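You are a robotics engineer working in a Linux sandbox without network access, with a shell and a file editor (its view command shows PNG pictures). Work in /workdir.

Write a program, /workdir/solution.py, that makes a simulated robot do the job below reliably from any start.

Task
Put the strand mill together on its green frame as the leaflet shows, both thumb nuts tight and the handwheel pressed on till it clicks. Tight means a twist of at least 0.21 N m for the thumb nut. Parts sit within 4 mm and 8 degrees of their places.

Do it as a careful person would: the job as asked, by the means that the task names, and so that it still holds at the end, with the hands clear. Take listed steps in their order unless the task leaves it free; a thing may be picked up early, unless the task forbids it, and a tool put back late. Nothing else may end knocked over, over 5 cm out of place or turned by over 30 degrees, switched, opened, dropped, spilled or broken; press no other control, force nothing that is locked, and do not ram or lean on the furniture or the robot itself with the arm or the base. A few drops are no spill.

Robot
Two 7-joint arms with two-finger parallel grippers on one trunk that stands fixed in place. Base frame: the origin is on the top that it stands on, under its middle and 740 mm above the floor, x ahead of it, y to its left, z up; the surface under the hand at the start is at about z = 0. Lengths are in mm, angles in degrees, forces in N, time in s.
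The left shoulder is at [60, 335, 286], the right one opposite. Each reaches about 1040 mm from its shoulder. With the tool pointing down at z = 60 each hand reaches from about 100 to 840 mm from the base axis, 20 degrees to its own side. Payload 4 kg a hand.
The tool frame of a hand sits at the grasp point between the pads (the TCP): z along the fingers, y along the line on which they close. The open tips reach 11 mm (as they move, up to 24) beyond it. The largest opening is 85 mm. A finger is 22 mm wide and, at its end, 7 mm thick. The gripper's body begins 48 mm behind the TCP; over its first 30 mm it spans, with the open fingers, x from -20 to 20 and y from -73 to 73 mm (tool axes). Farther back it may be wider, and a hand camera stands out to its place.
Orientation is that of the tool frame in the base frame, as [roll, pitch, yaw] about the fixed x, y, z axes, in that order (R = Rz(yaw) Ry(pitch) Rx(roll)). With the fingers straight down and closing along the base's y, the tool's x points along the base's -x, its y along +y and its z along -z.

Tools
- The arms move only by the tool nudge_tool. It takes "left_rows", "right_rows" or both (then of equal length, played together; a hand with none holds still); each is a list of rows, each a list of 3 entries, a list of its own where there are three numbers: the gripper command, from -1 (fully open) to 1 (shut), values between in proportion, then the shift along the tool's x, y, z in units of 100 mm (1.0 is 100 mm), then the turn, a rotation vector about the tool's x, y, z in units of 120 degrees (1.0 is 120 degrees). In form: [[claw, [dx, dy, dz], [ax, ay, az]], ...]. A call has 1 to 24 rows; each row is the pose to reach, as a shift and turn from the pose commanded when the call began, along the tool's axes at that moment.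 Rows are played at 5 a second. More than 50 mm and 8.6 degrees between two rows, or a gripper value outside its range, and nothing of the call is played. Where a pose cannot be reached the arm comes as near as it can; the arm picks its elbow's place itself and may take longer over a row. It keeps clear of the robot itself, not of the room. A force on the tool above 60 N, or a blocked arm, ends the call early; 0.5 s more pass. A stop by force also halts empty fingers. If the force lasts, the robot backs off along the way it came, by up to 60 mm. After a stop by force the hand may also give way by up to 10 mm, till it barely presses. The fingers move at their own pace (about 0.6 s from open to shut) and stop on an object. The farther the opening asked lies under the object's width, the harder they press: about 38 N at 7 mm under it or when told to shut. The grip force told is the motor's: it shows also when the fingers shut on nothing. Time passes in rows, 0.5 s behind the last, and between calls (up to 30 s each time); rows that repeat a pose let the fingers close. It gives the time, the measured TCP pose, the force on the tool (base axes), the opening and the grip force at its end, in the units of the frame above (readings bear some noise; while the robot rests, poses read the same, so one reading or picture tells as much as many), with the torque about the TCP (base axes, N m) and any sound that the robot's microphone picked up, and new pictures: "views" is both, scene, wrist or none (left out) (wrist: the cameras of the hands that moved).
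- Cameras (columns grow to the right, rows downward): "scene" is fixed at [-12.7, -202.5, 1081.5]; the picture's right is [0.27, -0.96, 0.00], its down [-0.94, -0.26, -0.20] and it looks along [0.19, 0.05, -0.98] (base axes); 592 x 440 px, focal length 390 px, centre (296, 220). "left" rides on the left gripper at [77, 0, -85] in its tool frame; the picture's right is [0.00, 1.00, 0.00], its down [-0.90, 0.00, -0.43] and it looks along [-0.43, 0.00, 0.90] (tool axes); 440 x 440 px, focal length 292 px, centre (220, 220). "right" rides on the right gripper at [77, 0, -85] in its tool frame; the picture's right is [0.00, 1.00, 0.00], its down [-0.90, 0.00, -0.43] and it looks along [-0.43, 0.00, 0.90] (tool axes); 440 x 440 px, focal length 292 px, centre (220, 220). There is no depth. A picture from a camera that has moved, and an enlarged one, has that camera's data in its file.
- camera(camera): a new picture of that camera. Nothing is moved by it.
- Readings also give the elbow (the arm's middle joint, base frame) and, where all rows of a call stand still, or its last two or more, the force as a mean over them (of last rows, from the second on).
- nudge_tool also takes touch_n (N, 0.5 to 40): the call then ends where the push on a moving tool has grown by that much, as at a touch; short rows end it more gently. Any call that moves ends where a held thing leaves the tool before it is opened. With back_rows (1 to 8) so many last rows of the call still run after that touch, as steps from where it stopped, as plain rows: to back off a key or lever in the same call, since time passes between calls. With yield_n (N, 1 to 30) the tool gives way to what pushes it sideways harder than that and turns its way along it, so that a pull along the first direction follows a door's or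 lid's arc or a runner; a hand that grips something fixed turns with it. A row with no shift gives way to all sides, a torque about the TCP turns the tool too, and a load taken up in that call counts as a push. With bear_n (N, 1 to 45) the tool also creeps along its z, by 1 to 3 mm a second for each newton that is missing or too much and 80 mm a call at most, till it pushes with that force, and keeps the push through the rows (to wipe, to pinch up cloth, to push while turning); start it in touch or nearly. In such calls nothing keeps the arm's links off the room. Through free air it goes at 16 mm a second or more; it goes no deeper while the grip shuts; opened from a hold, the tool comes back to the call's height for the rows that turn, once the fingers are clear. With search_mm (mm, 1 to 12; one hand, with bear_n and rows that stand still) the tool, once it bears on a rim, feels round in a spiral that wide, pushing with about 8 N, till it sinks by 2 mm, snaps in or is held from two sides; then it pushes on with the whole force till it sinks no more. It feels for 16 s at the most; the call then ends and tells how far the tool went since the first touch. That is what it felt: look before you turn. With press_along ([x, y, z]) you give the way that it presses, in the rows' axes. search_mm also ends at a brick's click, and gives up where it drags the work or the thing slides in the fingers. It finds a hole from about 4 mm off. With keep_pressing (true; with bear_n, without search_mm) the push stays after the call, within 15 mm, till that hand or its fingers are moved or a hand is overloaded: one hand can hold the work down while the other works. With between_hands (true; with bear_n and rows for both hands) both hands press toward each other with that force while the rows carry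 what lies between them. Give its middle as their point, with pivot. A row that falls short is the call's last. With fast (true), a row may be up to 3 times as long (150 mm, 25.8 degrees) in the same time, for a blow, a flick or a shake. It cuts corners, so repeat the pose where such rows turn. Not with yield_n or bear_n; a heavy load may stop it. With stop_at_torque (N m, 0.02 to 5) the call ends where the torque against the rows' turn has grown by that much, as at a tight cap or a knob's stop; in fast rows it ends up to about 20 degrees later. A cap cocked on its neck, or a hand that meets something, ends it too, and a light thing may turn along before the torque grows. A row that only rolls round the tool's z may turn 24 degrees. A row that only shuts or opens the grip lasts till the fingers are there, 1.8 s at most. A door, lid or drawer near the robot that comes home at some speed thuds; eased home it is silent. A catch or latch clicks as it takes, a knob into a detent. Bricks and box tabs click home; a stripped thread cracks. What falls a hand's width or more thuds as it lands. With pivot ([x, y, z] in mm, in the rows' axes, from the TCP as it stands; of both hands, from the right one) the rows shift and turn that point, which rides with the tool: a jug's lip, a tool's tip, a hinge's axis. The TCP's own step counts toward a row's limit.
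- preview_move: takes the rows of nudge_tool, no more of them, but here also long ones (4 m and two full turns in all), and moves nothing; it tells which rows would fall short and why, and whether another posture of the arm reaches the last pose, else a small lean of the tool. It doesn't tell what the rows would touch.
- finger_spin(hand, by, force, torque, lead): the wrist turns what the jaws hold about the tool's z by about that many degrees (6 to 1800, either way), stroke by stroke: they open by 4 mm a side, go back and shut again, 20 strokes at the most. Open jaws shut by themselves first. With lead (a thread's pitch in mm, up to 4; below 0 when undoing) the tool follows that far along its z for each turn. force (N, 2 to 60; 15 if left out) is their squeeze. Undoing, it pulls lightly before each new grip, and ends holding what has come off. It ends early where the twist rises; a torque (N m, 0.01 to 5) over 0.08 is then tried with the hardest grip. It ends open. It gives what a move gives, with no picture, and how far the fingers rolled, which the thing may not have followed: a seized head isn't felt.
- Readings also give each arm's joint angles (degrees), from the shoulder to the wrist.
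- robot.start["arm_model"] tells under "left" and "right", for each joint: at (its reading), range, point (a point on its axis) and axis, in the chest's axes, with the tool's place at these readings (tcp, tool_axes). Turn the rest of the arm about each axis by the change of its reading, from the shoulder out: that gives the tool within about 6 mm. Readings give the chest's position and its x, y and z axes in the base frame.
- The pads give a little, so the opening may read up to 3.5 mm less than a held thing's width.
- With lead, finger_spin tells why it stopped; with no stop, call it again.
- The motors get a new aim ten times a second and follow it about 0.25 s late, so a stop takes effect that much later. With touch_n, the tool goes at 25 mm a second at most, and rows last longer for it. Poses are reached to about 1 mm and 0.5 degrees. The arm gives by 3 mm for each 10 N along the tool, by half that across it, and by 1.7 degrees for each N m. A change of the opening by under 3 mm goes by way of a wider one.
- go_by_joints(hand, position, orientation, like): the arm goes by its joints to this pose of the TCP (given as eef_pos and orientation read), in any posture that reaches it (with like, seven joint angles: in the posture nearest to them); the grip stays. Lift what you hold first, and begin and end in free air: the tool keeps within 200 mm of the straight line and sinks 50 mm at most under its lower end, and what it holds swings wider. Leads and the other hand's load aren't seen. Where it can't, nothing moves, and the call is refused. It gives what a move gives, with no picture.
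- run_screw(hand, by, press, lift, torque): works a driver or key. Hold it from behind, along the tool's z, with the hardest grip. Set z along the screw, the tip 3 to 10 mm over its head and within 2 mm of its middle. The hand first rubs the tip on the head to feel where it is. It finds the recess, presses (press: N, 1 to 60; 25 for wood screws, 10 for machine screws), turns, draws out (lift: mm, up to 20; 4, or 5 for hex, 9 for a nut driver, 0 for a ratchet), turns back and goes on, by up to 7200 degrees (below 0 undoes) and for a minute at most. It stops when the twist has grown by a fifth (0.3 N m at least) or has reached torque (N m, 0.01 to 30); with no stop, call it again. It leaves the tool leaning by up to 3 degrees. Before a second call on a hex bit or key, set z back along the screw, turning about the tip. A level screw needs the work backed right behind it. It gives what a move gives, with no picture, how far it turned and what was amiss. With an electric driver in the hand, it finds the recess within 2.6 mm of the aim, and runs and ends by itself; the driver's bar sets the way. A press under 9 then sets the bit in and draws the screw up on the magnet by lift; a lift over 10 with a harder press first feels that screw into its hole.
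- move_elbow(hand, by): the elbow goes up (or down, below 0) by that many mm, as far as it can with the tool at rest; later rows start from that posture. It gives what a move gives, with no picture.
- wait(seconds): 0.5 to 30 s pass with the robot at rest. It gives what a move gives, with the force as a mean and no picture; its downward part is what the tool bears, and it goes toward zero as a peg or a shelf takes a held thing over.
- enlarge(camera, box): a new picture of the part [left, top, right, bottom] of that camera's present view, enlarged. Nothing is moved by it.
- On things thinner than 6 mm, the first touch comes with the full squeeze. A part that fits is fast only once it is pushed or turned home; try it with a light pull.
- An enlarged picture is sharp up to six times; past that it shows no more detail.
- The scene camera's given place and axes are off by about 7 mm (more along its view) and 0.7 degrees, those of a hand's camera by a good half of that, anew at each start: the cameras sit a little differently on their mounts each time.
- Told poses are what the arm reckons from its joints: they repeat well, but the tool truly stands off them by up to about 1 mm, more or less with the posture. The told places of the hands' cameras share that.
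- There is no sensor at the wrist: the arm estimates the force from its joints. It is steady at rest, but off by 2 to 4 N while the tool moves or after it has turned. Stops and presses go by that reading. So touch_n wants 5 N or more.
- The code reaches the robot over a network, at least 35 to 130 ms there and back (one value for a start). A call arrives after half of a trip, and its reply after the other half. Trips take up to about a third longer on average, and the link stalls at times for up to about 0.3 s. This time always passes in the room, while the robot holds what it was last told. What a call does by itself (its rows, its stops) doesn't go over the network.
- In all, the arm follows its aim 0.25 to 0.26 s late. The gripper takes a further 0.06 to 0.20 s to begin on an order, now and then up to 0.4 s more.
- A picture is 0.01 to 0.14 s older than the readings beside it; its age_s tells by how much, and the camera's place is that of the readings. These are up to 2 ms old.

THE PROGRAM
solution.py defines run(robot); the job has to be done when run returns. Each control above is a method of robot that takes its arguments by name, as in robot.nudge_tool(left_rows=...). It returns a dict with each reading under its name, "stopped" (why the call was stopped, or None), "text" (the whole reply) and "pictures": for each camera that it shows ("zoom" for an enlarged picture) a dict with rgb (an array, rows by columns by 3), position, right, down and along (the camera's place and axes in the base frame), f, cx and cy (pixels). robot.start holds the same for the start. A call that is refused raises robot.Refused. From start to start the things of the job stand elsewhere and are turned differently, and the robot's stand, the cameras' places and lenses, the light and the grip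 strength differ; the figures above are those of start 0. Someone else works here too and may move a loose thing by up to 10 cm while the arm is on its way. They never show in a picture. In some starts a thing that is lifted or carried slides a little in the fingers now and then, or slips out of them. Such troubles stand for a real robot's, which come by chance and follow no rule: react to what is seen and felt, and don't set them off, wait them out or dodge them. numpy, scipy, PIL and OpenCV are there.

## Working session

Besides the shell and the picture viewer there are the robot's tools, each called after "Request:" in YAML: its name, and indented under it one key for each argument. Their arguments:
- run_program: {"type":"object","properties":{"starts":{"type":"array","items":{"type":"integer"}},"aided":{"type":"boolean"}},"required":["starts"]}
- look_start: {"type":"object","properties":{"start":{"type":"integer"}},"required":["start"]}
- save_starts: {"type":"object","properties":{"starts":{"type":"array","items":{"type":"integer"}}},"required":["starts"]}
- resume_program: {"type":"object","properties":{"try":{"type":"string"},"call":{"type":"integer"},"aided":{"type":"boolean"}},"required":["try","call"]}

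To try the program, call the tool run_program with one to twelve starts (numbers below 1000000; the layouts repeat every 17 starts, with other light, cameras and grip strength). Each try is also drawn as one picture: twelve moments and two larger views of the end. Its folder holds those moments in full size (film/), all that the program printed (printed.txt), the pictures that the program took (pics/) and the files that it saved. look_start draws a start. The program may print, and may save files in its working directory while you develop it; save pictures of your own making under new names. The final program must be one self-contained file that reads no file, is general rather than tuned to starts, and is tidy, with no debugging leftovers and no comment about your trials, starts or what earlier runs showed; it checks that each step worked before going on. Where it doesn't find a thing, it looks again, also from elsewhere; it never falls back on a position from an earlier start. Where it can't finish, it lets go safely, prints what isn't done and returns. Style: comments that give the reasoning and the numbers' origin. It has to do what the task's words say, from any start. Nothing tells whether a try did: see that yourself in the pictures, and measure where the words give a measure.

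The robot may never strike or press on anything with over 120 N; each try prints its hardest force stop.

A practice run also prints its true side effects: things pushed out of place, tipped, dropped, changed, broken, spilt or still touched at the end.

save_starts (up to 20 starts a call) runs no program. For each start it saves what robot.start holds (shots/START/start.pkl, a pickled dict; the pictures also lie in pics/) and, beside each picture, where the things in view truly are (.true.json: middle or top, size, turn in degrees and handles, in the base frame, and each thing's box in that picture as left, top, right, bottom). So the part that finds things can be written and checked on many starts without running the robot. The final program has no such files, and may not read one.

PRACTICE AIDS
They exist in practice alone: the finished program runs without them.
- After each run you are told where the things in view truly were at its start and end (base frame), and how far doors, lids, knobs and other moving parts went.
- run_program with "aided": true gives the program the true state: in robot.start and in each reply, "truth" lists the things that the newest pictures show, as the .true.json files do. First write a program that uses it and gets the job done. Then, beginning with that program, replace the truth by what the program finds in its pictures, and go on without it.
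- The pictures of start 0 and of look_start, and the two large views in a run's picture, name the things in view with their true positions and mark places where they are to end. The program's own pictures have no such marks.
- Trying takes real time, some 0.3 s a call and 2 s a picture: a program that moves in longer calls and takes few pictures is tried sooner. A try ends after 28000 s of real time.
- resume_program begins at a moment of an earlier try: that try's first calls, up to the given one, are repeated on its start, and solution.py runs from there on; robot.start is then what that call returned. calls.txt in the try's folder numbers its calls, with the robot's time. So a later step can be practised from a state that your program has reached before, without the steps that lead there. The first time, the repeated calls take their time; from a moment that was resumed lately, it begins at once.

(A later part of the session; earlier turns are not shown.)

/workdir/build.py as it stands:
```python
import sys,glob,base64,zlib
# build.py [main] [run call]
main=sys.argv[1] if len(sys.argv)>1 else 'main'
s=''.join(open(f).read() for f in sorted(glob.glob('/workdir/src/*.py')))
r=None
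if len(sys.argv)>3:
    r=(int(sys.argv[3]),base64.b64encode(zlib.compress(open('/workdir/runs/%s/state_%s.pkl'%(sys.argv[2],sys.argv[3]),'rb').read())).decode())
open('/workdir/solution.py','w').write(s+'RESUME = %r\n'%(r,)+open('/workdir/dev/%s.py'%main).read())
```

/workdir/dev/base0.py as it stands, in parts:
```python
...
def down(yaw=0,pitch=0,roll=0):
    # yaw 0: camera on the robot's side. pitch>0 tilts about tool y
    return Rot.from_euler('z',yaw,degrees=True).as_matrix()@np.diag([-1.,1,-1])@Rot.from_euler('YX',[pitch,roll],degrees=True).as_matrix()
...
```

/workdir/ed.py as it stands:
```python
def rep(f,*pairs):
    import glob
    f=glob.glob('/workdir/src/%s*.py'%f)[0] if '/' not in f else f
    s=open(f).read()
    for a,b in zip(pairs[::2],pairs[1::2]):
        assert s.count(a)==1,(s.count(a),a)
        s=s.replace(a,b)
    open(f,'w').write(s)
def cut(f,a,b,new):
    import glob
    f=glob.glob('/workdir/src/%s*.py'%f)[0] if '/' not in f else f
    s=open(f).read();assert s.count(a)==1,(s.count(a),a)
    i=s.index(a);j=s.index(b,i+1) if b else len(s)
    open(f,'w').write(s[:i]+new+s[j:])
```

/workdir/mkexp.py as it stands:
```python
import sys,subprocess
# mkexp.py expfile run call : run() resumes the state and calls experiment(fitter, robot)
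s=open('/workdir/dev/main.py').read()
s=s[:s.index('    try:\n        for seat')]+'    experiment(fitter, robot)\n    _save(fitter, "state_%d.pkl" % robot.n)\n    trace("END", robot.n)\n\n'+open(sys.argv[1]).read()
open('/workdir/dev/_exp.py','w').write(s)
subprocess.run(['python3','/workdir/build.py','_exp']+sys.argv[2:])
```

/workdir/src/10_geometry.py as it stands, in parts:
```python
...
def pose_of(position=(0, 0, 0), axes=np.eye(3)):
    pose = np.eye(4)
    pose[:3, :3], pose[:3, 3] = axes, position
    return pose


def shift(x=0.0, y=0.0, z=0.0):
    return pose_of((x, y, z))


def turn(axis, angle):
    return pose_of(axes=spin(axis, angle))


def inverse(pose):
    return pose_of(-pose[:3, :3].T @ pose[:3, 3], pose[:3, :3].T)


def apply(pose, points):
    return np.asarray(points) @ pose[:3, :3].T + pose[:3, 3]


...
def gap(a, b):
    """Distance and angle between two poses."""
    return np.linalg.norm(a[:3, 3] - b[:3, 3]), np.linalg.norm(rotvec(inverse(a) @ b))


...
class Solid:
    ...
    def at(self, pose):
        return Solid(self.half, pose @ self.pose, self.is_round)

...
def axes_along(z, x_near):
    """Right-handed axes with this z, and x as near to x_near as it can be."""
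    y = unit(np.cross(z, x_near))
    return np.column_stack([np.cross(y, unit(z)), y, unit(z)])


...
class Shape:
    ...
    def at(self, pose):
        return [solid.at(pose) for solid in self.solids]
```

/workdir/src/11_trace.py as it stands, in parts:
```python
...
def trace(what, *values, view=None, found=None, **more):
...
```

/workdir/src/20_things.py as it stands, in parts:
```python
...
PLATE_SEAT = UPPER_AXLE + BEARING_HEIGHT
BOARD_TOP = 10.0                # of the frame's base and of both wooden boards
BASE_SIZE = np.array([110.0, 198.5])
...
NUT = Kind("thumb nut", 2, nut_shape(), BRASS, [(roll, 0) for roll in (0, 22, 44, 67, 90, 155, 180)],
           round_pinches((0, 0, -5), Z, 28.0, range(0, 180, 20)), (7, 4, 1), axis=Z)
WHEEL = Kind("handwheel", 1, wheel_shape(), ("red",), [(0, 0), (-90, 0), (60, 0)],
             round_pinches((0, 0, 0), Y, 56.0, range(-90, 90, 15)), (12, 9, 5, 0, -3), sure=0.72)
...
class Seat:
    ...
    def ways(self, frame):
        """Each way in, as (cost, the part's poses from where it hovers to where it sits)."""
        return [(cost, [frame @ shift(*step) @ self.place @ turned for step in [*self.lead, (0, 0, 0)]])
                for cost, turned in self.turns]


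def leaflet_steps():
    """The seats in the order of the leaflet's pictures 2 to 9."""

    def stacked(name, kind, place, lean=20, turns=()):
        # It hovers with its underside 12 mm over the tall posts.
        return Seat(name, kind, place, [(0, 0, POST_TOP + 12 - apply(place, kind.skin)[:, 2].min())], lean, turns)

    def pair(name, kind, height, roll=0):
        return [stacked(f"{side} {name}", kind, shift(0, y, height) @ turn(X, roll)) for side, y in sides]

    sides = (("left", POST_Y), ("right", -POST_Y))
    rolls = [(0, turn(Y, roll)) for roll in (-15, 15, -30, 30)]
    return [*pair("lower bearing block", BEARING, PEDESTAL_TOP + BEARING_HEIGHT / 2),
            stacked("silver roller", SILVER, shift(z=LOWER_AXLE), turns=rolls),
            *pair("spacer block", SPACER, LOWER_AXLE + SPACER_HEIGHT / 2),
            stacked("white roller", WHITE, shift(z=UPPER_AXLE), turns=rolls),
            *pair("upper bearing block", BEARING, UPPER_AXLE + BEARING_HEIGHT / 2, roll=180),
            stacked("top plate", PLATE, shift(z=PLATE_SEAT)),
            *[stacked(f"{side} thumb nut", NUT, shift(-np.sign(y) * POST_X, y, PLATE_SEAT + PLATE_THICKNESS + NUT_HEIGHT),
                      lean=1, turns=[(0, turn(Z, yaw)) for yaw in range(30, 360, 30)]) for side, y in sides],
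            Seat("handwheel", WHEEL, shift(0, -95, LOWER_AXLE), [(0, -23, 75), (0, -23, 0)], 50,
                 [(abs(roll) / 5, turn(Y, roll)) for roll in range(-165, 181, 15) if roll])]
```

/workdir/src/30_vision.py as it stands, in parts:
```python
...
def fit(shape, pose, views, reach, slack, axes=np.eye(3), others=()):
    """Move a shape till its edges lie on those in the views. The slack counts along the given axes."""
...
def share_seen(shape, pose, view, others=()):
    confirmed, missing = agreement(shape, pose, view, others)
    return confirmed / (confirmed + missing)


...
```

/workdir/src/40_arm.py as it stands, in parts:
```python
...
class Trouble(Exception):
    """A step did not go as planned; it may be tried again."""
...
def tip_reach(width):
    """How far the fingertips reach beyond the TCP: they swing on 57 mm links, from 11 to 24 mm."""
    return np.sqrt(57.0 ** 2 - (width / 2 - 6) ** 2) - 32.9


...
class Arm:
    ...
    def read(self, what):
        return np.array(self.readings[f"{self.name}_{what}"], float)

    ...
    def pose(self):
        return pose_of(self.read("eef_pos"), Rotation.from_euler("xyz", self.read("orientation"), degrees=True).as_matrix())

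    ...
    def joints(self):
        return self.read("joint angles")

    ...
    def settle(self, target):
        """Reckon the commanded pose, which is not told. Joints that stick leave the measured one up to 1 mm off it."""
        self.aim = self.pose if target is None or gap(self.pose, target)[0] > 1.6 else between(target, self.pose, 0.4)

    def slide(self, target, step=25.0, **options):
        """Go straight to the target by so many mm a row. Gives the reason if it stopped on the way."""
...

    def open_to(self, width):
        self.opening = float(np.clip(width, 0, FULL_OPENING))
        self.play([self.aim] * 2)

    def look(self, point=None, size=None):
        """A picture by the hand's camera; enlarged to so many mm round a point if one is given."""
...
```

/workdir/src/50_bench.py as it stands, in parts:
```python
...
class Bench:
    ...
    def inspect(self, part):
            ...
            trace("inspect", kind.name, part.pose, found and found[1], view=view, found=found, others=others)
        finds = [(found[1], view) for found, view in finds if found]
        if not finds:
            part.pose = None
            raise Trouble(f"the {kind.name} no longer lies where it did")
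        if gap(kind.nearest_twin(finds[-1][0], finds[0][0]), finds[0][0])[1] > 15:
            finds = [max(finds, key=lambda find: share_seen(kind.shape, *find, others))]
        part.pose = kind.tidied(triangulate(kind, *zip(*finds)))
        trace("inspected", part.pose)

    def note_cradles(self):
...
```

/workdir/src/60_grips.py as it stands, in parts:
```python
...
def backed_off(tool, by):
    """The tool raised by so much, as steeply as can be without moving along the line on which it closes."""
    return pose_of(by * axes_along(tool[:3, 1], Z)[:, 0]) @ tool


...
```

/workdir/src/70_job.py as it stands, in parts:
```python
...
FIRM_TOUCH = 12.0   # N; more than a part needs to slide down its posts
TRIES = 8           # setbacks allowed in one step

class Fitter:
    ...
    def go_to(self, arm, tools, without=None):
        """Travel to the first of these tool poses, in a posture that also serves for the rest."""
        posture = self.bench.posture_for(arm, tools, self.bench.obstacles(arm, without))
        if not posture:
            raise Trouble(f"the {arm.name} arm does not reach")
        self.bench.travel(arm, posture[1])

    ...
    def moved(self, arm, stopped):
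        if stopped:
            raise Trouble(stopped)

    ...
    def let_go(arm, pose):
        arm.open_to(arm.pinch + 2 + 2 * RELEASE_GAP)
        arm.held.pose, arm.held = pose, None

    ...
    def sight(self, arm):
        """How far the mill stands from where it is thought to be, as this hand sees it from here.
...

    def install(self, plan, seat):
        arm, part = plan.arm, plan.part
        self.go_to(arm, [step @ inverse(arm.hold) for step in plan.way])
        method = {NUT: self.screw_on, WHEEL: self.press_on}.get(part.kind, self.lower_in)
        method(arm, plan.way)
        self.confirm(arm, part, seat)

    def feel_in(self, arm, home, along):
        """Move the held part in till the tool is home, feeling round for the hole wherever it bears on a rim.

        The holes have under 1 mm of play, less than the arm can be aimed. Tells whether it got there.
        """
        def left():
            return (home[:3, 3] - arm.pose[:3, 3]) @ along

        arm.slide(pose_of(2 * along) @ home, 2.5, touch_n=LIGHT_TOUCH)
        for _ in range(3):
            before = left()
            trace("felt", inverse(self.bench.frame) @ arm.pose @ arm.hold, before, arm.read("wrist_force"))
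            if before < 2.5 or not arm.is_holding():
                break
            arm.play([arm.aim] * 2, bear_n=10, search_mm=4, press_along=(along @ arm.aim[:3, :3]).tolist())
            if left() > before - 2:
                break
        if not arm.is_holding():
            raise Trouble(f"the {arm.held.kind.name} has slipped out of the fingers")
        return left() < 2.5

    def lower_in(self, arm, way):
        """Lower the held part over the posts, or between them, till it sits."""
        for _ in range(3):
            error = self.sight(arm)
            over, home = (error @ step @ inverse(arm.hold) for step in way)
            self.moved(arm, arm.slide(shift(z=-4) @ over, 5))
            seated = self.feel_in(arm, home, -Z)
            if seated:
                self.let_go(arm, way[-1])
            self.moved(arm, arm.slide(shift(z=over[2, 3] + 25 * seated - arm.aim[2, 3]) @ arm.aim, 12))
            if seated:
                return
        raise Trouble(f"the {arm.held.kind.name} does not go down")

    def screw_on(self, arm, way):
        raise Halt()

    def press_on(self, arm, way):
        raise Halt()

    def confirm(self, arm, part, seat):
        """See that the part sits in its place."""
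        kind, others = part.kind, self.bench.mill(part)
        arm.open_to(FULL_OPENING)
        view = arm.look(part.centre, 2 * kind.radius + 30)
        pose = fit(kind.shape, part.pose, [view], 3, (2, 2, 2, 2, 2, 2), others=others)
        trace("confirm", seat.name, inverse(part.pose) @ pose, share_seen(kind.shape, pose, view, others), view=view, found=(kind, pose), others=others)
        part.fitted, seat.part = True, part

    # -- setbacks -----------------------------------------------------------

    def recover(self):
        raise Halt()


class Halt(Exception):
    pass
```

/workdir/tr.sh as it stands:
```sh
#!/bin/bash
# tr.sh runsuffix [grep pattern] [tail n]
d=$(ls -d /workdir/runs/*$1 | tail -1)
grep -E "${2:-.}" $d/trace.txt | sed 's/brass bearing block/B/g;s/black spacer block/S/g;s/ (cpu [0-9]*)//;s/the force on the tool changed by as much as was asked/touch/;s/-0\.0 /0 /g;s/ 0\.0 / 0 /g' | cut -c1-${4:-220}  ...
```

```bash
cd /workdir && cat > tmp/e.py <<'EOF'
def experiment(F,robot):
    b=F.bench;arm=b.arms[0];seat=F.seats[9]
    def where(): return (inverse(b.frame)@arm.pose@arm.hold)
    def tr():
        return [(t["centre"],t["yaw"],t["tilt"]) for t in robot.camera(camera="left")["truth"] if "nut" in t["name"] and t["centre"][2]>50]
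    way=min((w for c,w in seat.ways(b.frame)),key=lambda w:gap(w[0],arm.pose@arm.hold)[1])
    err=F.sight(arm)
    over=err@way[0]@inverse(arm.hold)
    def rep(n): trace(n,where(),arm.read("wrist_force"),arm.read("torque"),arm.width,arm.joints[6],arm.readings["clock"],tr())
    arm.slide(shift(z=-4)@over,5);rep("start")
    arm.slide(shift(z=-32)@over,2,touch_n=7);rep("touch")
    for k in range(5):
        r=robot.finger_spin(hand="left",by=720,lead=1.25,torque=0.3);arm.readings.update(r);arm.settle(None);rep("spin")
    v=arm.look(apply(b.frame,np.array([-24,70,110.])),70);trace("pic",view=v)
EOF
python3 mkexp.py tmp/e.py 013_start4 414
```

```text
(no output)
```

Request:
resume_program:
  try: "013_start4"
  call: 414
  aided: true

```text
start 4: the program ran to its end; ended at 1076 s after 17 calls; force stops 0; side effects: none; picture: runs/014_start4/film.png
truly, at the start (base frame, mm): brass bearing block middle [78.0, 99.0, 8.0], turned 166.0 degrees; black spacer block middle [-7.0, 213.0, 16.0], turned 83.0 degrees; brass bearing block middle [225.0, 321.0, 18.0], turned -89.0 degrees; brass bearing block middle [431.0, 277.0, 8.0], turned 174.0 degrees; black spacer block middle [230.0, 193.0, 26.0], turned -12.0 degrees; brass bearing block middle [325.0, 322.0, 18.0], turned -89.0 degrees; top plate middle [347.0, 27.0, 15.0], turned -89.0 degrees; silver grooved roller middle [190.0, -224.0, 32.0], turned 4.0 degrees; white grooved roller middle [257.0, -214.0, 32.0], turned -3.0 degrees; thumb nut middle [404.0, -170.0, 8.0], turned 118.0 degrees; thumb nut middle [109.0, -21.0, 8.0], turned -127.0 degrees; red handwheel middle [334.0, -302.0, 38.0], turned -179.0 degrees; mill leaflet middle [555.0, -89.0, 133.0], turned -93.0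 degrees; block board middle [275.0, 251.0, 5.0], turned -89.0 degrees; roller board middle [265.0, -224.0, 17.0], turned -89.0 degrees
truly, at the end (base frame, mm): brass bearing block middle [220.0, 81.0, 42.0], turned 90.0 degrees; black spacer block middle [221.0, -60.0, 65.0], turned 90.0 degrees; brass bearing block middle [220.0, 80.0, 87.0], turned -90.0 degrees; brass bearing block middle [220.0, -60.0, 42.0], turned -90.0 degrees; black spacer block middle [220.0, 80.0, 64.0], turned -90.0 degrees; brass bearing block middle [220.0, -60.0, 88.0], turned 90.0 degrees; top plate middle [220.0, 10.0, 109.0], turned -90.0 degrees; silver grooved roller middle [220.0, 1.0, 49.0], turned -180.0 degrees; white grooved roller middle [220.0, 10.0, 80.0], turned 0.0 degrees; thumb nut middle [404.0, -170.0, 8.0], turned 118.0 degrees; thumb nut middle [196.0, 80.0, 109.0], turned 87.0 degrees; red handwheel middle [334.0, -302.0, 38.0], turned -179.0 degrees; block board middle [275.0, 251.0, 5.0], turned -89.0 degrees; roller board middle [265.0, -224.0, 17.0], turned -89.0 degrees; red gift box middle [255.0, -705.0, 26.0], turned -90.0 degrees; gold divider middle [241.0, -475.0, 22.0], turned -90.0 degrees
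```

```bash
cd /workdir && ./tr.sh start4 . 200 420
```

```text
hold <0 -0.1 0.1 | -0.2 0 -0.0> [1.00 1.00 1.00] 27.60 #1
sight <0.1 0.6 1.1 | -0.2 0.2 -0.0> 0.74 #2
start <-23.2 70.6 143.4 | -0.2 -0.3 -90.0> [-0.10 -1.50 -1.90] [0.03 0.00 -0.13] 27.60 139.80 870.60 [[[197.00 79.00 135.00] 122.00 0]]
call 419 nudge_tool stopped in row 10 (left hand): touch []
touch <-24.1 71.7 125.9 | -0.3 -0.2 -90.0> [-0.70 0.90 1.30] [-0.13 -0.03 0.10] 27.60 139.60 873.30 [[[196.00 80.00 117.00] 121.00 0]]
call 421 finger_spin  [fingers rolled: 720.0 strokes: 6]
spin <-24.9 72.2 123.4 | -0.7 -0.6 -90.6> [-0.10 0.10 1.40] [-0.13 -0.16 -0.05] 41.20 91.30 933.70 [[[196.00 80.00 114.00] 115.00 0]]
call 423 finger_spin  [fingers rolled: 720.0 strokes: 6]
spin <-23.9 71.4 121.3 | -0.6 -1.1 -90.9> [0.40 -0.30 0.70] [0.07 -0.01 0.05] 41.20 90.30 993.10 [[[196.00 80.00 112.00] 114.00 0]]
call 425 finger_spin  [fingers rolled: 720.0 strokes: 6]
spin <-24.1 72.1 119.9 | -1.2 -2.1 -91.7> [0.70 0.60 0.50] [-0.06 0.11 0.02] 41.20 90.50 1052.30 [[[196.00 80.00 109.00] 114.00 0]]
call 427 finger_spin the twist at the wrist rose to the torque asked for [fingers rolled: 11.0 strokes: 2]
spin <-24.1 72.3 119.9 | 0.3 -1.7 -115.3> [0.40 0.50 0.50] [-0.09 0.02 -0.23] 41.20 107.10 1064.70 [[[196.00 80.00 109.00] 90.00 0]]
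call 429 finger_spin the twist at the wrist rose to the torque asked for [fingers rolled: 1.0 strokes: 2]
spin <-23.9 72.1 119.8 | 0.4 -0.8 -118.6> [0.30 0.80 -0.30] [-0.26 0.16 -0.09] 41.20 109.40 1076.30 [[[196.00 80.00 109.00] 87.00 0]]
pic  #3
END 431
```

```bash
cd /workdir && cat > tmp/e.py <<'EOF'
def experiment(F,robot):
    b=F.bench;arm=b.arms[0]
    def tr():
        return [(t["centre"],t["yaw"],t["tilt"]) for t in robot.camera(camera="left")["truth"] if "nut" in t["name"] and t["centre"][2]>50]
    for t in (0.05,0.1,0.15,0.2,0.25,0.3,0.35,0.35,0.4,0.5,0.6,0.8,1.1,1.5):
        r=robot.finger_spin(hand="left",by=180,lead=1.25,torque=t);arm.readings.update(r);trace("t",t,arm.read("torque"),tr())
EOF
python3 mkexp.py tmp/e.py 013_start4 414
```

```text
(no output)
```

Request:
resume_program:
  try: "014_start4"
  call: 426
  aided: true

```text
start 4: the program ran to its end; ended at 1302 s after 28 calls; force stops 0; side effects: none; picture: runs/015_start4/film.png
truly, at the start (base frame, mm): brass bearing block middle [78.0, 99.0, 8.0], turned 166.0 degrees; black spacer block middle [-7.0, 213.0, 16.0], turned 83.0 degrees; brass bearing block middle [225.0, 321.0, 18.0], turned -89.0 degrees; brass bearing block middle [431.0, 277.0, 8.0], turned 174.0 degrees; black spacer block middle [230.0, 193.0, 26.0], turned -12.0 degrees; brass bearing block middle [325.0, 322.0, 18.0], turned -89.0 degrees; top plate middle [347.0, 27.0, 15.0], turned -89.0 degrees; silver grooved roller middle [190.0, -224.0, 32.0], turned 4.0 degrees; white grooved roller middle [257.0, -214.0, 32.0], turned -3.0 degrees; thumb nut middle [404.0, -170.0, 8.0], turned 118.0 degrees; thumb nut middle [109.0, -21.0, 8.0], turned -127.0 degrees; red handwheel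 middle [334.0, -302.0, 38.0], turned -179.0 degrees; mill leaflet middle [555.0, -89.0, 133.0], turned -93.0 degrees; block board middle [275.0, 251.0, 5.0], turned -89.0 degrees; roller board middle [265.0, -224.0, 17.0], turned -89.0 degrees
truly, at the end (base frame, mm): brass bearing block middle [220.0, 81.0, 42.0], turned 90.0 degrees; black spacer block middle [220.0, -60.0, 65.0], turned 90.0 degrees; brass bearing block middle [220.0, 80.0, 87.0], turned -90.0 degrees; black spacer block middle [220.0, 80.0, 64.0], turned -90.0 degrees; brass bearing block middle [220.0, -60.0, 88.0], turned 90.0 degrees; top plate middle [220.0, 10.0, 109.0], turned -90.0 degrees; silver grooved roller middle [221.0, 1.0, 49.0], turned -180.0 degrees; white grooved roller middle [220.0, 10.0, 80.0], turned 0.0 degrees; thumb nut middle [404.0, -170.0, 8.0], turned 118.0 degrees; thumb nut middle [196.0, 80.0, 109.0], turned 76.0 degrees; red handwheel middle [334.0, -302.0, 38.0], turned -179.0 degrees; block board middle [275.0, 251.0, 5.0], turned -89.0 degrees; roller board middle [265.0, -224.0, 17.0], turned -89.0 degrees; red gift box middle [255.0, -705.0, 26.0], turned -90.0 degrees; gold divider middle [241.0, -475.0, 22.0], turned -90.0 degrees; gold divider middle [205.0, -475.0, 22.0], turned -90.0 degrees
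```

```bash
cd /workdir && ./tr.sh start4 . 200 220
```

```text
call 415 finger_spin the twist at the wrist rose to the torque asked for [fingers rolled: 2.0 strokes: 2]
t 0.05 [-0.10 -0.04 -0.15] [[[196.00 80.00 109.00] 109.00 0]]
call 417 finger_spin the twist at the wrist rose to the torque asked for [fingers rolled: 1.0 strokes: 2]
t 0.10 [-0.08 0.01 -0.03] [[[196.00 80.00 109.00] 107.00 0]]
call 419 finger_spin the twist at the wrist rose to the torque asked for [fingers rolled: 2.0 strokes: 2]
t 0.15 [-0.09 0.06 0.01] [[[196.00 80.00 109.00] 105.00 0]]
call 421 finger_spin the twist at the wrist rose to the torque asked for [fingers rolled: 2.0 strokes: 2]
t 0.20 [-0.30 0.20 -0.09] [[[196.00 80.00 109.00] 104.00 0]]
call 423 finger_spin the twist at the wrist rose to the torque asked for [fingers rolled: 1.0 strokes: 2]
t 0.25 [0.00 -0.01 -0.05] [[[196.00 80.00 109.00] 95.00 0]]
call 425 finger_spin the twist at the wrist rose to the torque asked for [fingers rolled: 2.0 strokes: 2]
t 0.30 [-0.11 0.04 -0.17] [[[196.00 80.00 109.00] 92.00 0]]
call 427 finger_spin the twist at the wrist rose to the torque asked for [fingers rolled: 1.0 strokes: 2]
t 0.35 [-0.09 -0.02 -0.01] [[[196.00 80.00 109.00] 87.00 0]]
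call 429 finger_spin the twist at the wrist rose to the torque asked for [fingers rolled: 1.0 strokes: 2]
t 0.35 [-0.04 -0.09 -0.26] [[[196.00 80.00 109.00] 84.00 0]]
call 431 finger_spin the twist at the wrist rose to the torque asked for [fingers rolled: 1.0 strokes: 2]
t 0.40 [-0.21 0.11 -0.10] [[[196.00 80.00 109.00] 83.00 0]]
call 433 finger_spin  [fingers rolled: 180.0 strokes: 5]
t 0.50 [-0.12 0.14 -0.27] [[[196.00 80.00 109.00] 81.00 0]]
call 435 finger_spin  [fingers rolled: 180.0 strokes: 3]
t 0.60 [-0.37 0.33 -0.18] [[[196.00 80.00 109.00] 79.00 0]]
call 437 finger_spin  [fingers rolled: 180.0 strokes: 4]
t 0.80 [-0.22 0.34 -0.21] [[[196.00 80.00 109.00] 78.00 0]]
call 439 finger_spin  [fingers rolled: 180.0 strokes: 3]
t 1.10 [-0.29 0.18 -0.28] [[[196.00 80.00 109.00] 77.00 0]]
call 441 finger_spin  [fingers rolled: 180.0 strokes: 3]
t 1.50 [-0.28 0.29 -0.33] [[[196.00 80.00 109.00] 76.00 0]]
END 442
```

```bash
cd /workdir && python3 - <<'EOF'
from ed import *
cut('70','    def screw_on','    def press_on','''    def screw_on(self, arm, way):
        """Slip the held nut over the plain end of its post, run it down the thread and tighten it."""
        nut = arm.held
        home = self.lower_in(arm, [way[0], shift(z=THREAD_LENGTH) @ way[-1]])
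        grip, start = inverse(arm.hold), arm.pose @ arm.hold
        nut.pose, nut.fitted, arm.held = way[-1], True, None
        # Six turns take it down. Each call's strokes leave the hand a little askew, so it is set straight between calls.
        for _ in range(6):
            tight = arm.twirl(800, SNUG)
            view = arm.look(nut.centre + THREAD_LENGTH / 2 * Z, 70)
            guesses = [fit(NUT.shape, shift(z=-drop) @ start, [view], 2, (1, 1, 3, 0.5, 0.5, 0.5)) for drop in (0, 3, 6, 9)]
            pose = max(guesses, key=lambda guess: share_seen(NUT.shape, guess, view))
            trace("nut", tight, inverse(start) @ pose, share_seen(NUT.shape, pose, view), view=view, found=(NUT, pose))
            if share_seen(NUT.shape, pose, view) < 0.6:
                nut.pose, nut.fitted = None, False
                raise Trouble("the nut has come off its post")
            self.moved(arm, arm.slide(pose_of((pose @ grip)[:3, 3], axes_along(home[:3, 2], arm.aim[:3, 0]))))
            if tight and start[2, 3] - pose[2, 3] > THREAD_LENGTH - 2:
                arm.twirl(30, TIGHT)
                return
            if tight:
                arm.twirl(-400, None)       # it binds before it is down: start the thread anew
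        raise Trouble("the nut does not come tight")

''')
cut('70','    def install','    def feel_in','''    def install(self, plan, seat):
        arm, part = plan.arm, plan.part
        self.go_to(arm, [step @ inverse(arm.hold) for step in plan.way])
        clear = arm.aim[2, 3] + 25
        {NUT: self.screw_on, WHEEL: self.press_on}.get(part.kind, self.lower_in)(arm, plan.way)
        if arm.held:
            self.let_go(arm, plan.way[-1])
        self.moved(arm, arm.slide(backed_off(arm.aim, clear - arm.aim[2, 3]), 12))
        self.confirm(arm, part, seat)

''')
cut('70','    def lower_in','    def screw_on','''    def lower_in(self, arm, way):
        """Lower the held part over the posts, or between them, till it sits. Gives the tool pose aimed at."""
        for _ in range(3):
            error = self.sight(arm)
            over, home = (error @ step @ inverse(arm.hold) for step in way)
            self.moved(arm, arm.slide(shift(z=-4) @ over, 5))
            if self.feel_in(arm, home, -Z):
                return home
            self.moved(arm, arm.slide(shift(z=over[2, 3] - arm.aim[2, 3]) @ arm.aim, 12))
        raise Trouble(f"the {arm.held.kind.name} does not go down")

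''')
rep('70','''TRIES = 8 ''','''# A nut is tight from 0.21 N m on. The wrist misjudges a twist by up to 0.08 N m, and the pads slip at about 0.45.
SNUG, TIGHT = 0.30, 0.38
TRIES = 8 ''')
rep('20','''BOARD_TOP = 10.0 ''','''THREAD_LENGTH, THREAD_PITCH = 8.0, 1.25     # what a nut has to travel once it has slipped over a post's plain end
BOARD_TOP = 10.0 ''','[(0, -23, 75), (0, -23, 0)]','[(0, -20, 75), (0, -20, 0)]')
rep('40','''    def open_to''','''    def twirl(self, angle, torque):
        """Turn a nut between the fingers, which end open. Tells whether it took this torque."""
        limit = {"torque": torque} if torque else {}
        try:
            reply = self.robot.finger_spin(hand=self.name, by=angle, lead=float(np.sign(angle)) * THREAD_PITCH, **limit)
        except self.robot.Refused as refusal:
            raise Trouble(f"turning was refused: {refusal}") from None
        self.readings.update(reply)
        self.settle(None)
        self.opening = self.width
        return "torque asked" in (reply["stopped"] or "")

    def open_to''')
EOF
python3 build.py main 013_start4 357
```

```text
(no output)
```

Request:
resume_program:
  try: "013_start4"
  call: 357

```text
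start 4: the program ran to its end; ended at 1218 s after 119 calls; force stops 0; side effects: sm nut0 is still touched; picture: runs/016_start4/film.png
truly, at the start (base frame, mm): brass bearing block middle [78.0, 99.0, 8.0], turned 166.0 degrees; black spacer block middle [-7.0, 213.0, 16.0], turned 83.0 degrees; brass bearing block middle [225.0, 321.0, 18.0], turned -89.0 degrees; brass bearing block middle [431.0, 277.0, 8.0], turned 174.0 degrees; black spacer block middle [230.0, 193.0, 26.0], turned -12.0 degrees; brass bearing block middle [325.0, 322.0, 18.0], turned -89.0 degrees; top plate middle [347.0, 27.0, 15.0], turned -89.0 degrees; silver grooved roller middle [190.0, -224.0, 32.0], turned 4.0 degrees; white grooved roller middle [257.0, -214.0, 32.0], turned -3.0 degrees; thumb nut middle [404.0, -170.0, 8.0], turned 118.0 degrees; thumb nut middle [109.0, -21.0, 8.0], turned -127.0 degrees; red handwheel middle [334.0, -302.0, 38.0], turned -179.0 degrees; mill leaflet middle [555.0, -89.0, 133.0], turned -93.0 degrees; block board middle [275.0, 251.0, 5.0], turned -89.0 degrees; roller board middle [265.0, -224.0, 17.0], turned -89.0 degrees
truly, at the end (base frame, mm): black spacer block middle [221.0, -60.0, 65.0], turned 90.0 degrees; brass bearing block middle [220.0, -60.0, 42.0], turned -90.0 degrees; black spacer block middle [220.0, 80.0, 64.0], turned -90.0 degrees; brass bearing block middle [220.0, -60.0, 88.0], turned 90.0 degrees; top plate middle [220.0, 10.0, 109.0], turned -90.0 degrees; silver grooved roller middle [220.0, 1.0, 49.0], turned -179.0 degrees; white grooved roller middle [220.0, 10.0, 80.0], turned 0.0 degrees; thumb nut middle [244.0, -60.0, 115.0], turned 151.0 degrees; thumb nut middle [196.0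, 80.0, 109.0], turned 50.0 degrees; red handwheel middle [334.0, -302.0, 38.0], turned -179.0 degrees; roller board middle [265.0, -224.0, 17.0], turned -89.0 degrees; mill leaflet middle [555.0, -89.0, 133.0], turned -93.0 degrees; block board middle [275.0, 251.0, 5.0], turned -89.0 degrees; red gift box middle [255.0, -705.0, 26.0], turned -90.0 degrees; gold divider middle [241.0, -475.0, 22.0], turned -90.0 degrees; gold divider middle [205.0, -475.0, 22.0], turned -90.0 degrees
done: left thumb nut
right thumb nut: the nut does not come tight
```

```bash
cd /workdir && ./tr.sh start4 '^(mount|STEP|plan|hold|sight|felt|nut|confirm|TROUBLE|HALT|gone)|finger_spin' 200 130
```

```text
STEP left thumb nut 357 737.20
plan thumb nut None inf 648
plan thumb nut [left <-0.9 1.1 11.5 | 180.0 5.0 130.0> 28.00 46.00] 2.76 13608
plan thumb nut [right <0.0 0 11.5 | 180.0 0 90.0> 28.00 46.00] 0.00 648
hold <-0.4 0.1 0 | -0.6 -0.7 0.1> [1.00 1.00 1.00] 28.00 #5
hold <0 0 0 | -0.2 0.3 0.0> [1.00 1.00 1.00] 28.00 #6
plan thumb nut [left <0 0 11.5 | -180.0 0 -110.0> 28.00 46.00] 0.00 648
hold <0.3 0.3 -1.0 | -0.2 -0.3 -0.0> [1.00 1.00 1.00] 27.20 #11
hold <-0.1 -0.1 0.1 | -0.3 0 -0.0> [1.00 1.00 1.00] 27.20 #12
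sight <0.0 0.1 1.3 | -0.1 0.2 0.0> 0.75 #13
felt <-23.6 71.1 135.0 | -0.1 0.2 -90.0> 9.70 [-0.80 1.40 -1.00]
felt <-24.4 71.9 125.2 | 1.7 -0.5 -90.1> -0.10 [-4.80 -2.70 12.30]
call 415 finger_spin  [fingers rolled: 800.0 strokes: 6]
nut False <0.2 0.8 -1.6 | -0.3 0.1 0.0> 1.00 #14
call 418 finger_spin  [fingers rolled: 800.0 strokes: 6]
nut False <0.1 -0.3 -4.3 | -0.4 0 -0.0> 0.99 #15
call 421 finger_spin the twist at the wrist rose to the torque asked for [fingers rolled: 580.0 strokes: 6]
nut True <-0.1 -0.4 -6.2 | -0.4 0 -0.0> 0.97 #16
call 424 finger_spin the twist at the wrist rose to the torque asked for [fingers rolled: 1.0 strokes: 2]
confirm left thumb nut <-1.6 -0.2 1.8 | -0.1 0.1 0.2> 0.99 #17
STEP right thumb nut 427 1078.80
plan thumb nut [left <0 0 14.5 | -180.0 0 -110.0> 28.00 46.00] 1.44 648
hold <1.9 0.1 -1.6 | -0.6 -5.3 -0.0> [0.98 0.98 0.98] 27.60 #22
hold <0.9 0 0.3 | -0.2 -3.2 -0.0> [0.93 1.00 1.00] 27.60 #23
sight <-1.7 0.2 1.9 | 0.1 0 0.2> 0.98 #24
felt <23.0 -69.5 135.7 | 0.4 -0.1 0.1> 9.98 [0.30 0.60 -0.50]
felt <22.4 -69.1 126.2 | -0.1 0.1 0.2> 0.48 [-0.60 0.20 0.90]
call 459 finger_spin the grip shut on nothing [fingers rolled: 594.0 strokes: 5]
nut False <0.3 0 -1.9 | 0 0 -0.0> 0.98 #25
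call 462 finger_spin the jaws are shut, and hold nothing [fingers rolled: 0 strokes: 0]
nut False <0.2 0.2 -2.0 | -0.1 0 0.0> 1.00 #26
call 465 finger_spin the jaws are shut, and hold nothing [fingers rolled: 0 strokes: 0]
nut False <0.3 -0.4 -0.8 | -0.1 0 -0.0> 0.98 #27
call 468 finger_spin the jaws are shut, and hold nothing [fingers rolled: 0 strokes: 0]
nut False <0.1 -0.2 -0.9 | -0.1 0 -0.0> 0.99 #28
call 471 finger_spin the jaws are shut, and hold nothing [fingers rolled: 0 strokes: 0]
nut False <0.1 -0.3 -1.1 | 0 0 -0.0> 0.96 #29
call 474 finger_spin the jaws are shut, and hold nothing [fingers rolled: 0 strokes: 0]
nut False <0.2 0.2 -2.6 | 0 -0.1 -0.0> 0.97 #30
TROUBLE the nut does not come tight
HALT 476
```

```bash
cd /workdir && python3 - <<'EOF'
from ed import *
cut('70','    def screw_on','    def press_on','''    def screw_on(self, arm, way):
        """Slip the held nut over the plain end of its post, run it down the thread and tighten it."""
        nut = arm.held
        self.lower_in(arm, [way[0], shift(z=THREAD_LENGTH) @ way[-1]])
        self.let_go(arm, pose_of((arm.pose @ arm.hold)[:3, 3]))
        nut.fitted = True
        start = self.square_up(arm, nut)
        # Six turns take it down. The strokes leave the hand a little askew, so it is set straight every other turn.
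        for _ in range(6):
            tight = arm.twirl(800, SNUG)
            down = start - self.square_up(arm, nut) > THREAD_LENGTH - 3
            if tight and down:
                arm.twirl(30, TIGHT)
                nut.pose = way[-1]
                return
            if tight:
                arm.twirl(-400, None)       # it binds before it is down: start the thread anew
                self.square_up(arm, nut)
        raise Trouble("the nut does not come tight")

    def square_up(self, arm, nut):
        """Find a nut on its post and bring the open fingers upright round it. Gives its height."""
        arm.open_to(42)
        view = arm.look(nut.centre, 70)
        guesses = [fit(NUT.shape, shift(z=-drop) @ nut.pose, [view], 2, (1, 1, 3, 0.2, 0.2, 0.2)) for drop in (0, 2, 4)]
        nut.pose = max(guesses, key=lambda guess: share_seen(NUT.shape, guess, view))
        trace("nut", inverse(self.bench.frame) @ nut.pose, inverse(nut.pose) @ arm.pose, share_seen(NUT.shape, nut.pose, view), view=view, found=(NUT, nut.pose))
        if share_seen(NUT.shape, nut.pose, view) < 0.6:
            nut.pose, nut.fitted = None, False
            raise Trouble("the nut has come off its post")
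        # The fingertips end 3 mm over the plate when the nut is down.
        self.moved(arm, arm.slide(pose_of(nut.pose[:3, 3] + (tip_reach(28) - 12) * Z, axes_along(-Z, arm.aim[:3, 0]))))
        return nut.pose[2, 3]

''')
rep('70',''' till it sits. Gives the tool pose aimed at."""''',''' till it sits."""''','''                return home
''','''                return
''')
rep('20','lean=1, turns','lean=10, turns')
rep('50','''        trace("inspected", part.pose)
''','''        # The height is known better than it can be seen where the part rests on the table or on a board.
        lowest = apply(part.pose, kind.skin)[:, 2].min()
        for level in (0, BOARD_TOP):
            if abs(lowest - level) < 3:
                part.pose = shift(z=level - lowest) @ part.pose
        trace("inspected", part.pose, lowest)
''')
EOF
python3 build.py main 016_start4 427
```

```text
(no output)
```

Request:
resume_program:
  try: "016_start4"
  call: 427

```text
start 4: the program ran to its end; ended at 1410 s after 71 calls; force stops 0; side effects: sm wheel is still touched; picture: runs/017_start4/film.png
truly, at the start (base frame, mm): brass bearing block middle [78.0, 99.0, 8.0], turned 166.0 degrees; black spacer block middle [-7.0, 213.0, 16.0], turned 83.0 degrees; brass bearing block middle [225.0, 321.0, 18.0], turned -89.0 degrees; brass bearing block middle [431.0, 277.0, 8.0], turned 174.0 degrees; black spacer block middle [230.0, 193.0, 26.0], turned -12.0 degrees; brass bearing block middle [325.0, 322.0, 18.0], turned -89.0 degrees; top plate middle [347.0, 27.0, 15.0], turned -89.0 degrees; silver grooved roller middle [190.0, -224.0, 32.0], turned 4.0 degrees; white grooved roller middle [257.0, -214.0, 32.0], turned -3.0 degrees; thumb nut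 middle [404.0, -170.0, 8.0], turned 118.0 degrees; thumb nut middle [109.0, -21.0, 8.0], turned -127.0 degrees; red handwheel middle [334.0, -302.0, 38.0], turned -179.0 degrees; mill leaflet middle [555.0, -89.0, 133.0], turned -93.0 degrees; block board middle [275.0, 251.0, 5.0], turned -89.0 degrees; roller board middle [265.0, -224.0, 17.0], turned -89.0 degrees
truly, at the end (base frame, mm): black spacer block middle [221.0, -60.0, 64.0], turned 90.0 degrees; brass bearing block middle [220.0, -60.0, 42.0], turned -90.0 degrees; black spacer block middle [220.0, 80.0, 64.0], turned -90.0 degrees; brass bearing block middle [220.0, -60.0, 87.0], turned 90.0 degrees; top plate middle [220.0, 10.0, 109.0], turned -90.0 degrees; silver grooved roller middle [220.0, 1.0, 49.0], turned 180.0 degrees; white grooved roller middle [220.0, 10.0, 80.0], turned 0.0 degrees; thumb nut middle [244.0, -60.0, 109.0], turned -22.0 degrees; thumb nut middle [196.0, 80.0, 109.0], turned 50.0 degrees; red handwheel middle [222.0, -120.0, 123.0], turned 172.0 degrees; roller board middle [265.0, -224.0, 17.0], turned -89.0 degrees; mill leaflet middle [555.0, -89.0, 133.0], turned -93.0 degrees; red gift box middle [255.0, -705.0, 26.0], turned -90.0 degrees; gold divider middle [241.0, -475.0, 22.0], turned -90.0 degrees; gold divider middle [205.0, -475.0, 22.0], turned -90.0 degrees; gold divider middle [277.0, -475.0, 22.0], turned -90.0 degrees
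done: right thumb nut
```

```bash
cd /workdir && ./tr.sh start4 '^(mount|STEP|plan|hold|sight|felt|nut|confirm|TROUBLE|HALT|gone|inspected)|finger_spin' 200 130
```

```text
STEP right thumb nut 427 1078.80
inspected <402.4 -171.5 15.8 | -6.3 0 104.9> -1.77
plan thumb nut [left <0 0 11.5 | -180.0 0 -110.0> 28.00 46.00] 0.42 648
hold <1.6 0.2 -0.8 | -0.3 -5.0 -0.0> [1.00 1.00 1.00] 28.00 #5
hold <0 0 0.1 | -0.1 -0.4 -0.0> [0.99 0.99 0.98] 28.00 #6
sight <-2.3 0.4 1.9 | -0.1 0 0.4> 0.98 #7
felt <22.8 -69.0 126.2 | -0.2 -0.1 0.4> 0.30 [-1.60 2.30 3.60]
nut <22.8 -69.0 126.3 | 0 0 -0.4> <0.6 1.5 10.7 | -179.4 -5.5 -109.4> 0.98 #8
call 462 finger_spin  [fingers rolled: 800.0 strokes: 6]
nut <22.8 -68.2 123.9 | 0 0 -0.4> <1.0 -1.2 9.7 | 179.0 -0.6 171.0> 0.99 #9
call 466 finger_spin  [fingers rolled: 800.0 strokes: 6]
nut <23.4 -68.4 120.8 | 0 0.0 -0.4> <-0.2 -0.5 12.1 | -179.8 -0.3 90.7> 0.99 #10
call 470 finger_spin the twist at the wrist rose to the torque asked for [fingers rolled: 588.0 strokes: 6]
nut <22.6 -69.5 118.9 | 0 0.0 -0.4> <0.4 0.7 11.9 | 179.8 -0.1 -88.8> 0.95 #11
call 474 finger_spin  [fingers rolled: 30.0 strokes: 2]
confirm right thumb nut <-1.4 1.0 2.2 | 0.1 -0.4 0.3> 0.94 #12
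STEP handwheel 477 1353.70
inspected <332.2 -291.2 37.7 | 0 0.0 0.8> 9.98
plan handwheel [left <-3.7 -2.5 14.0 | -164.8 9.7 -87.4> 56.00 74.00] 5.78 7090
hold <-0.8 0.5 -0.9 | -0.5 1.1 0.7> [0.90 0.92 0.90] 55.60 #17
HALT 498
```

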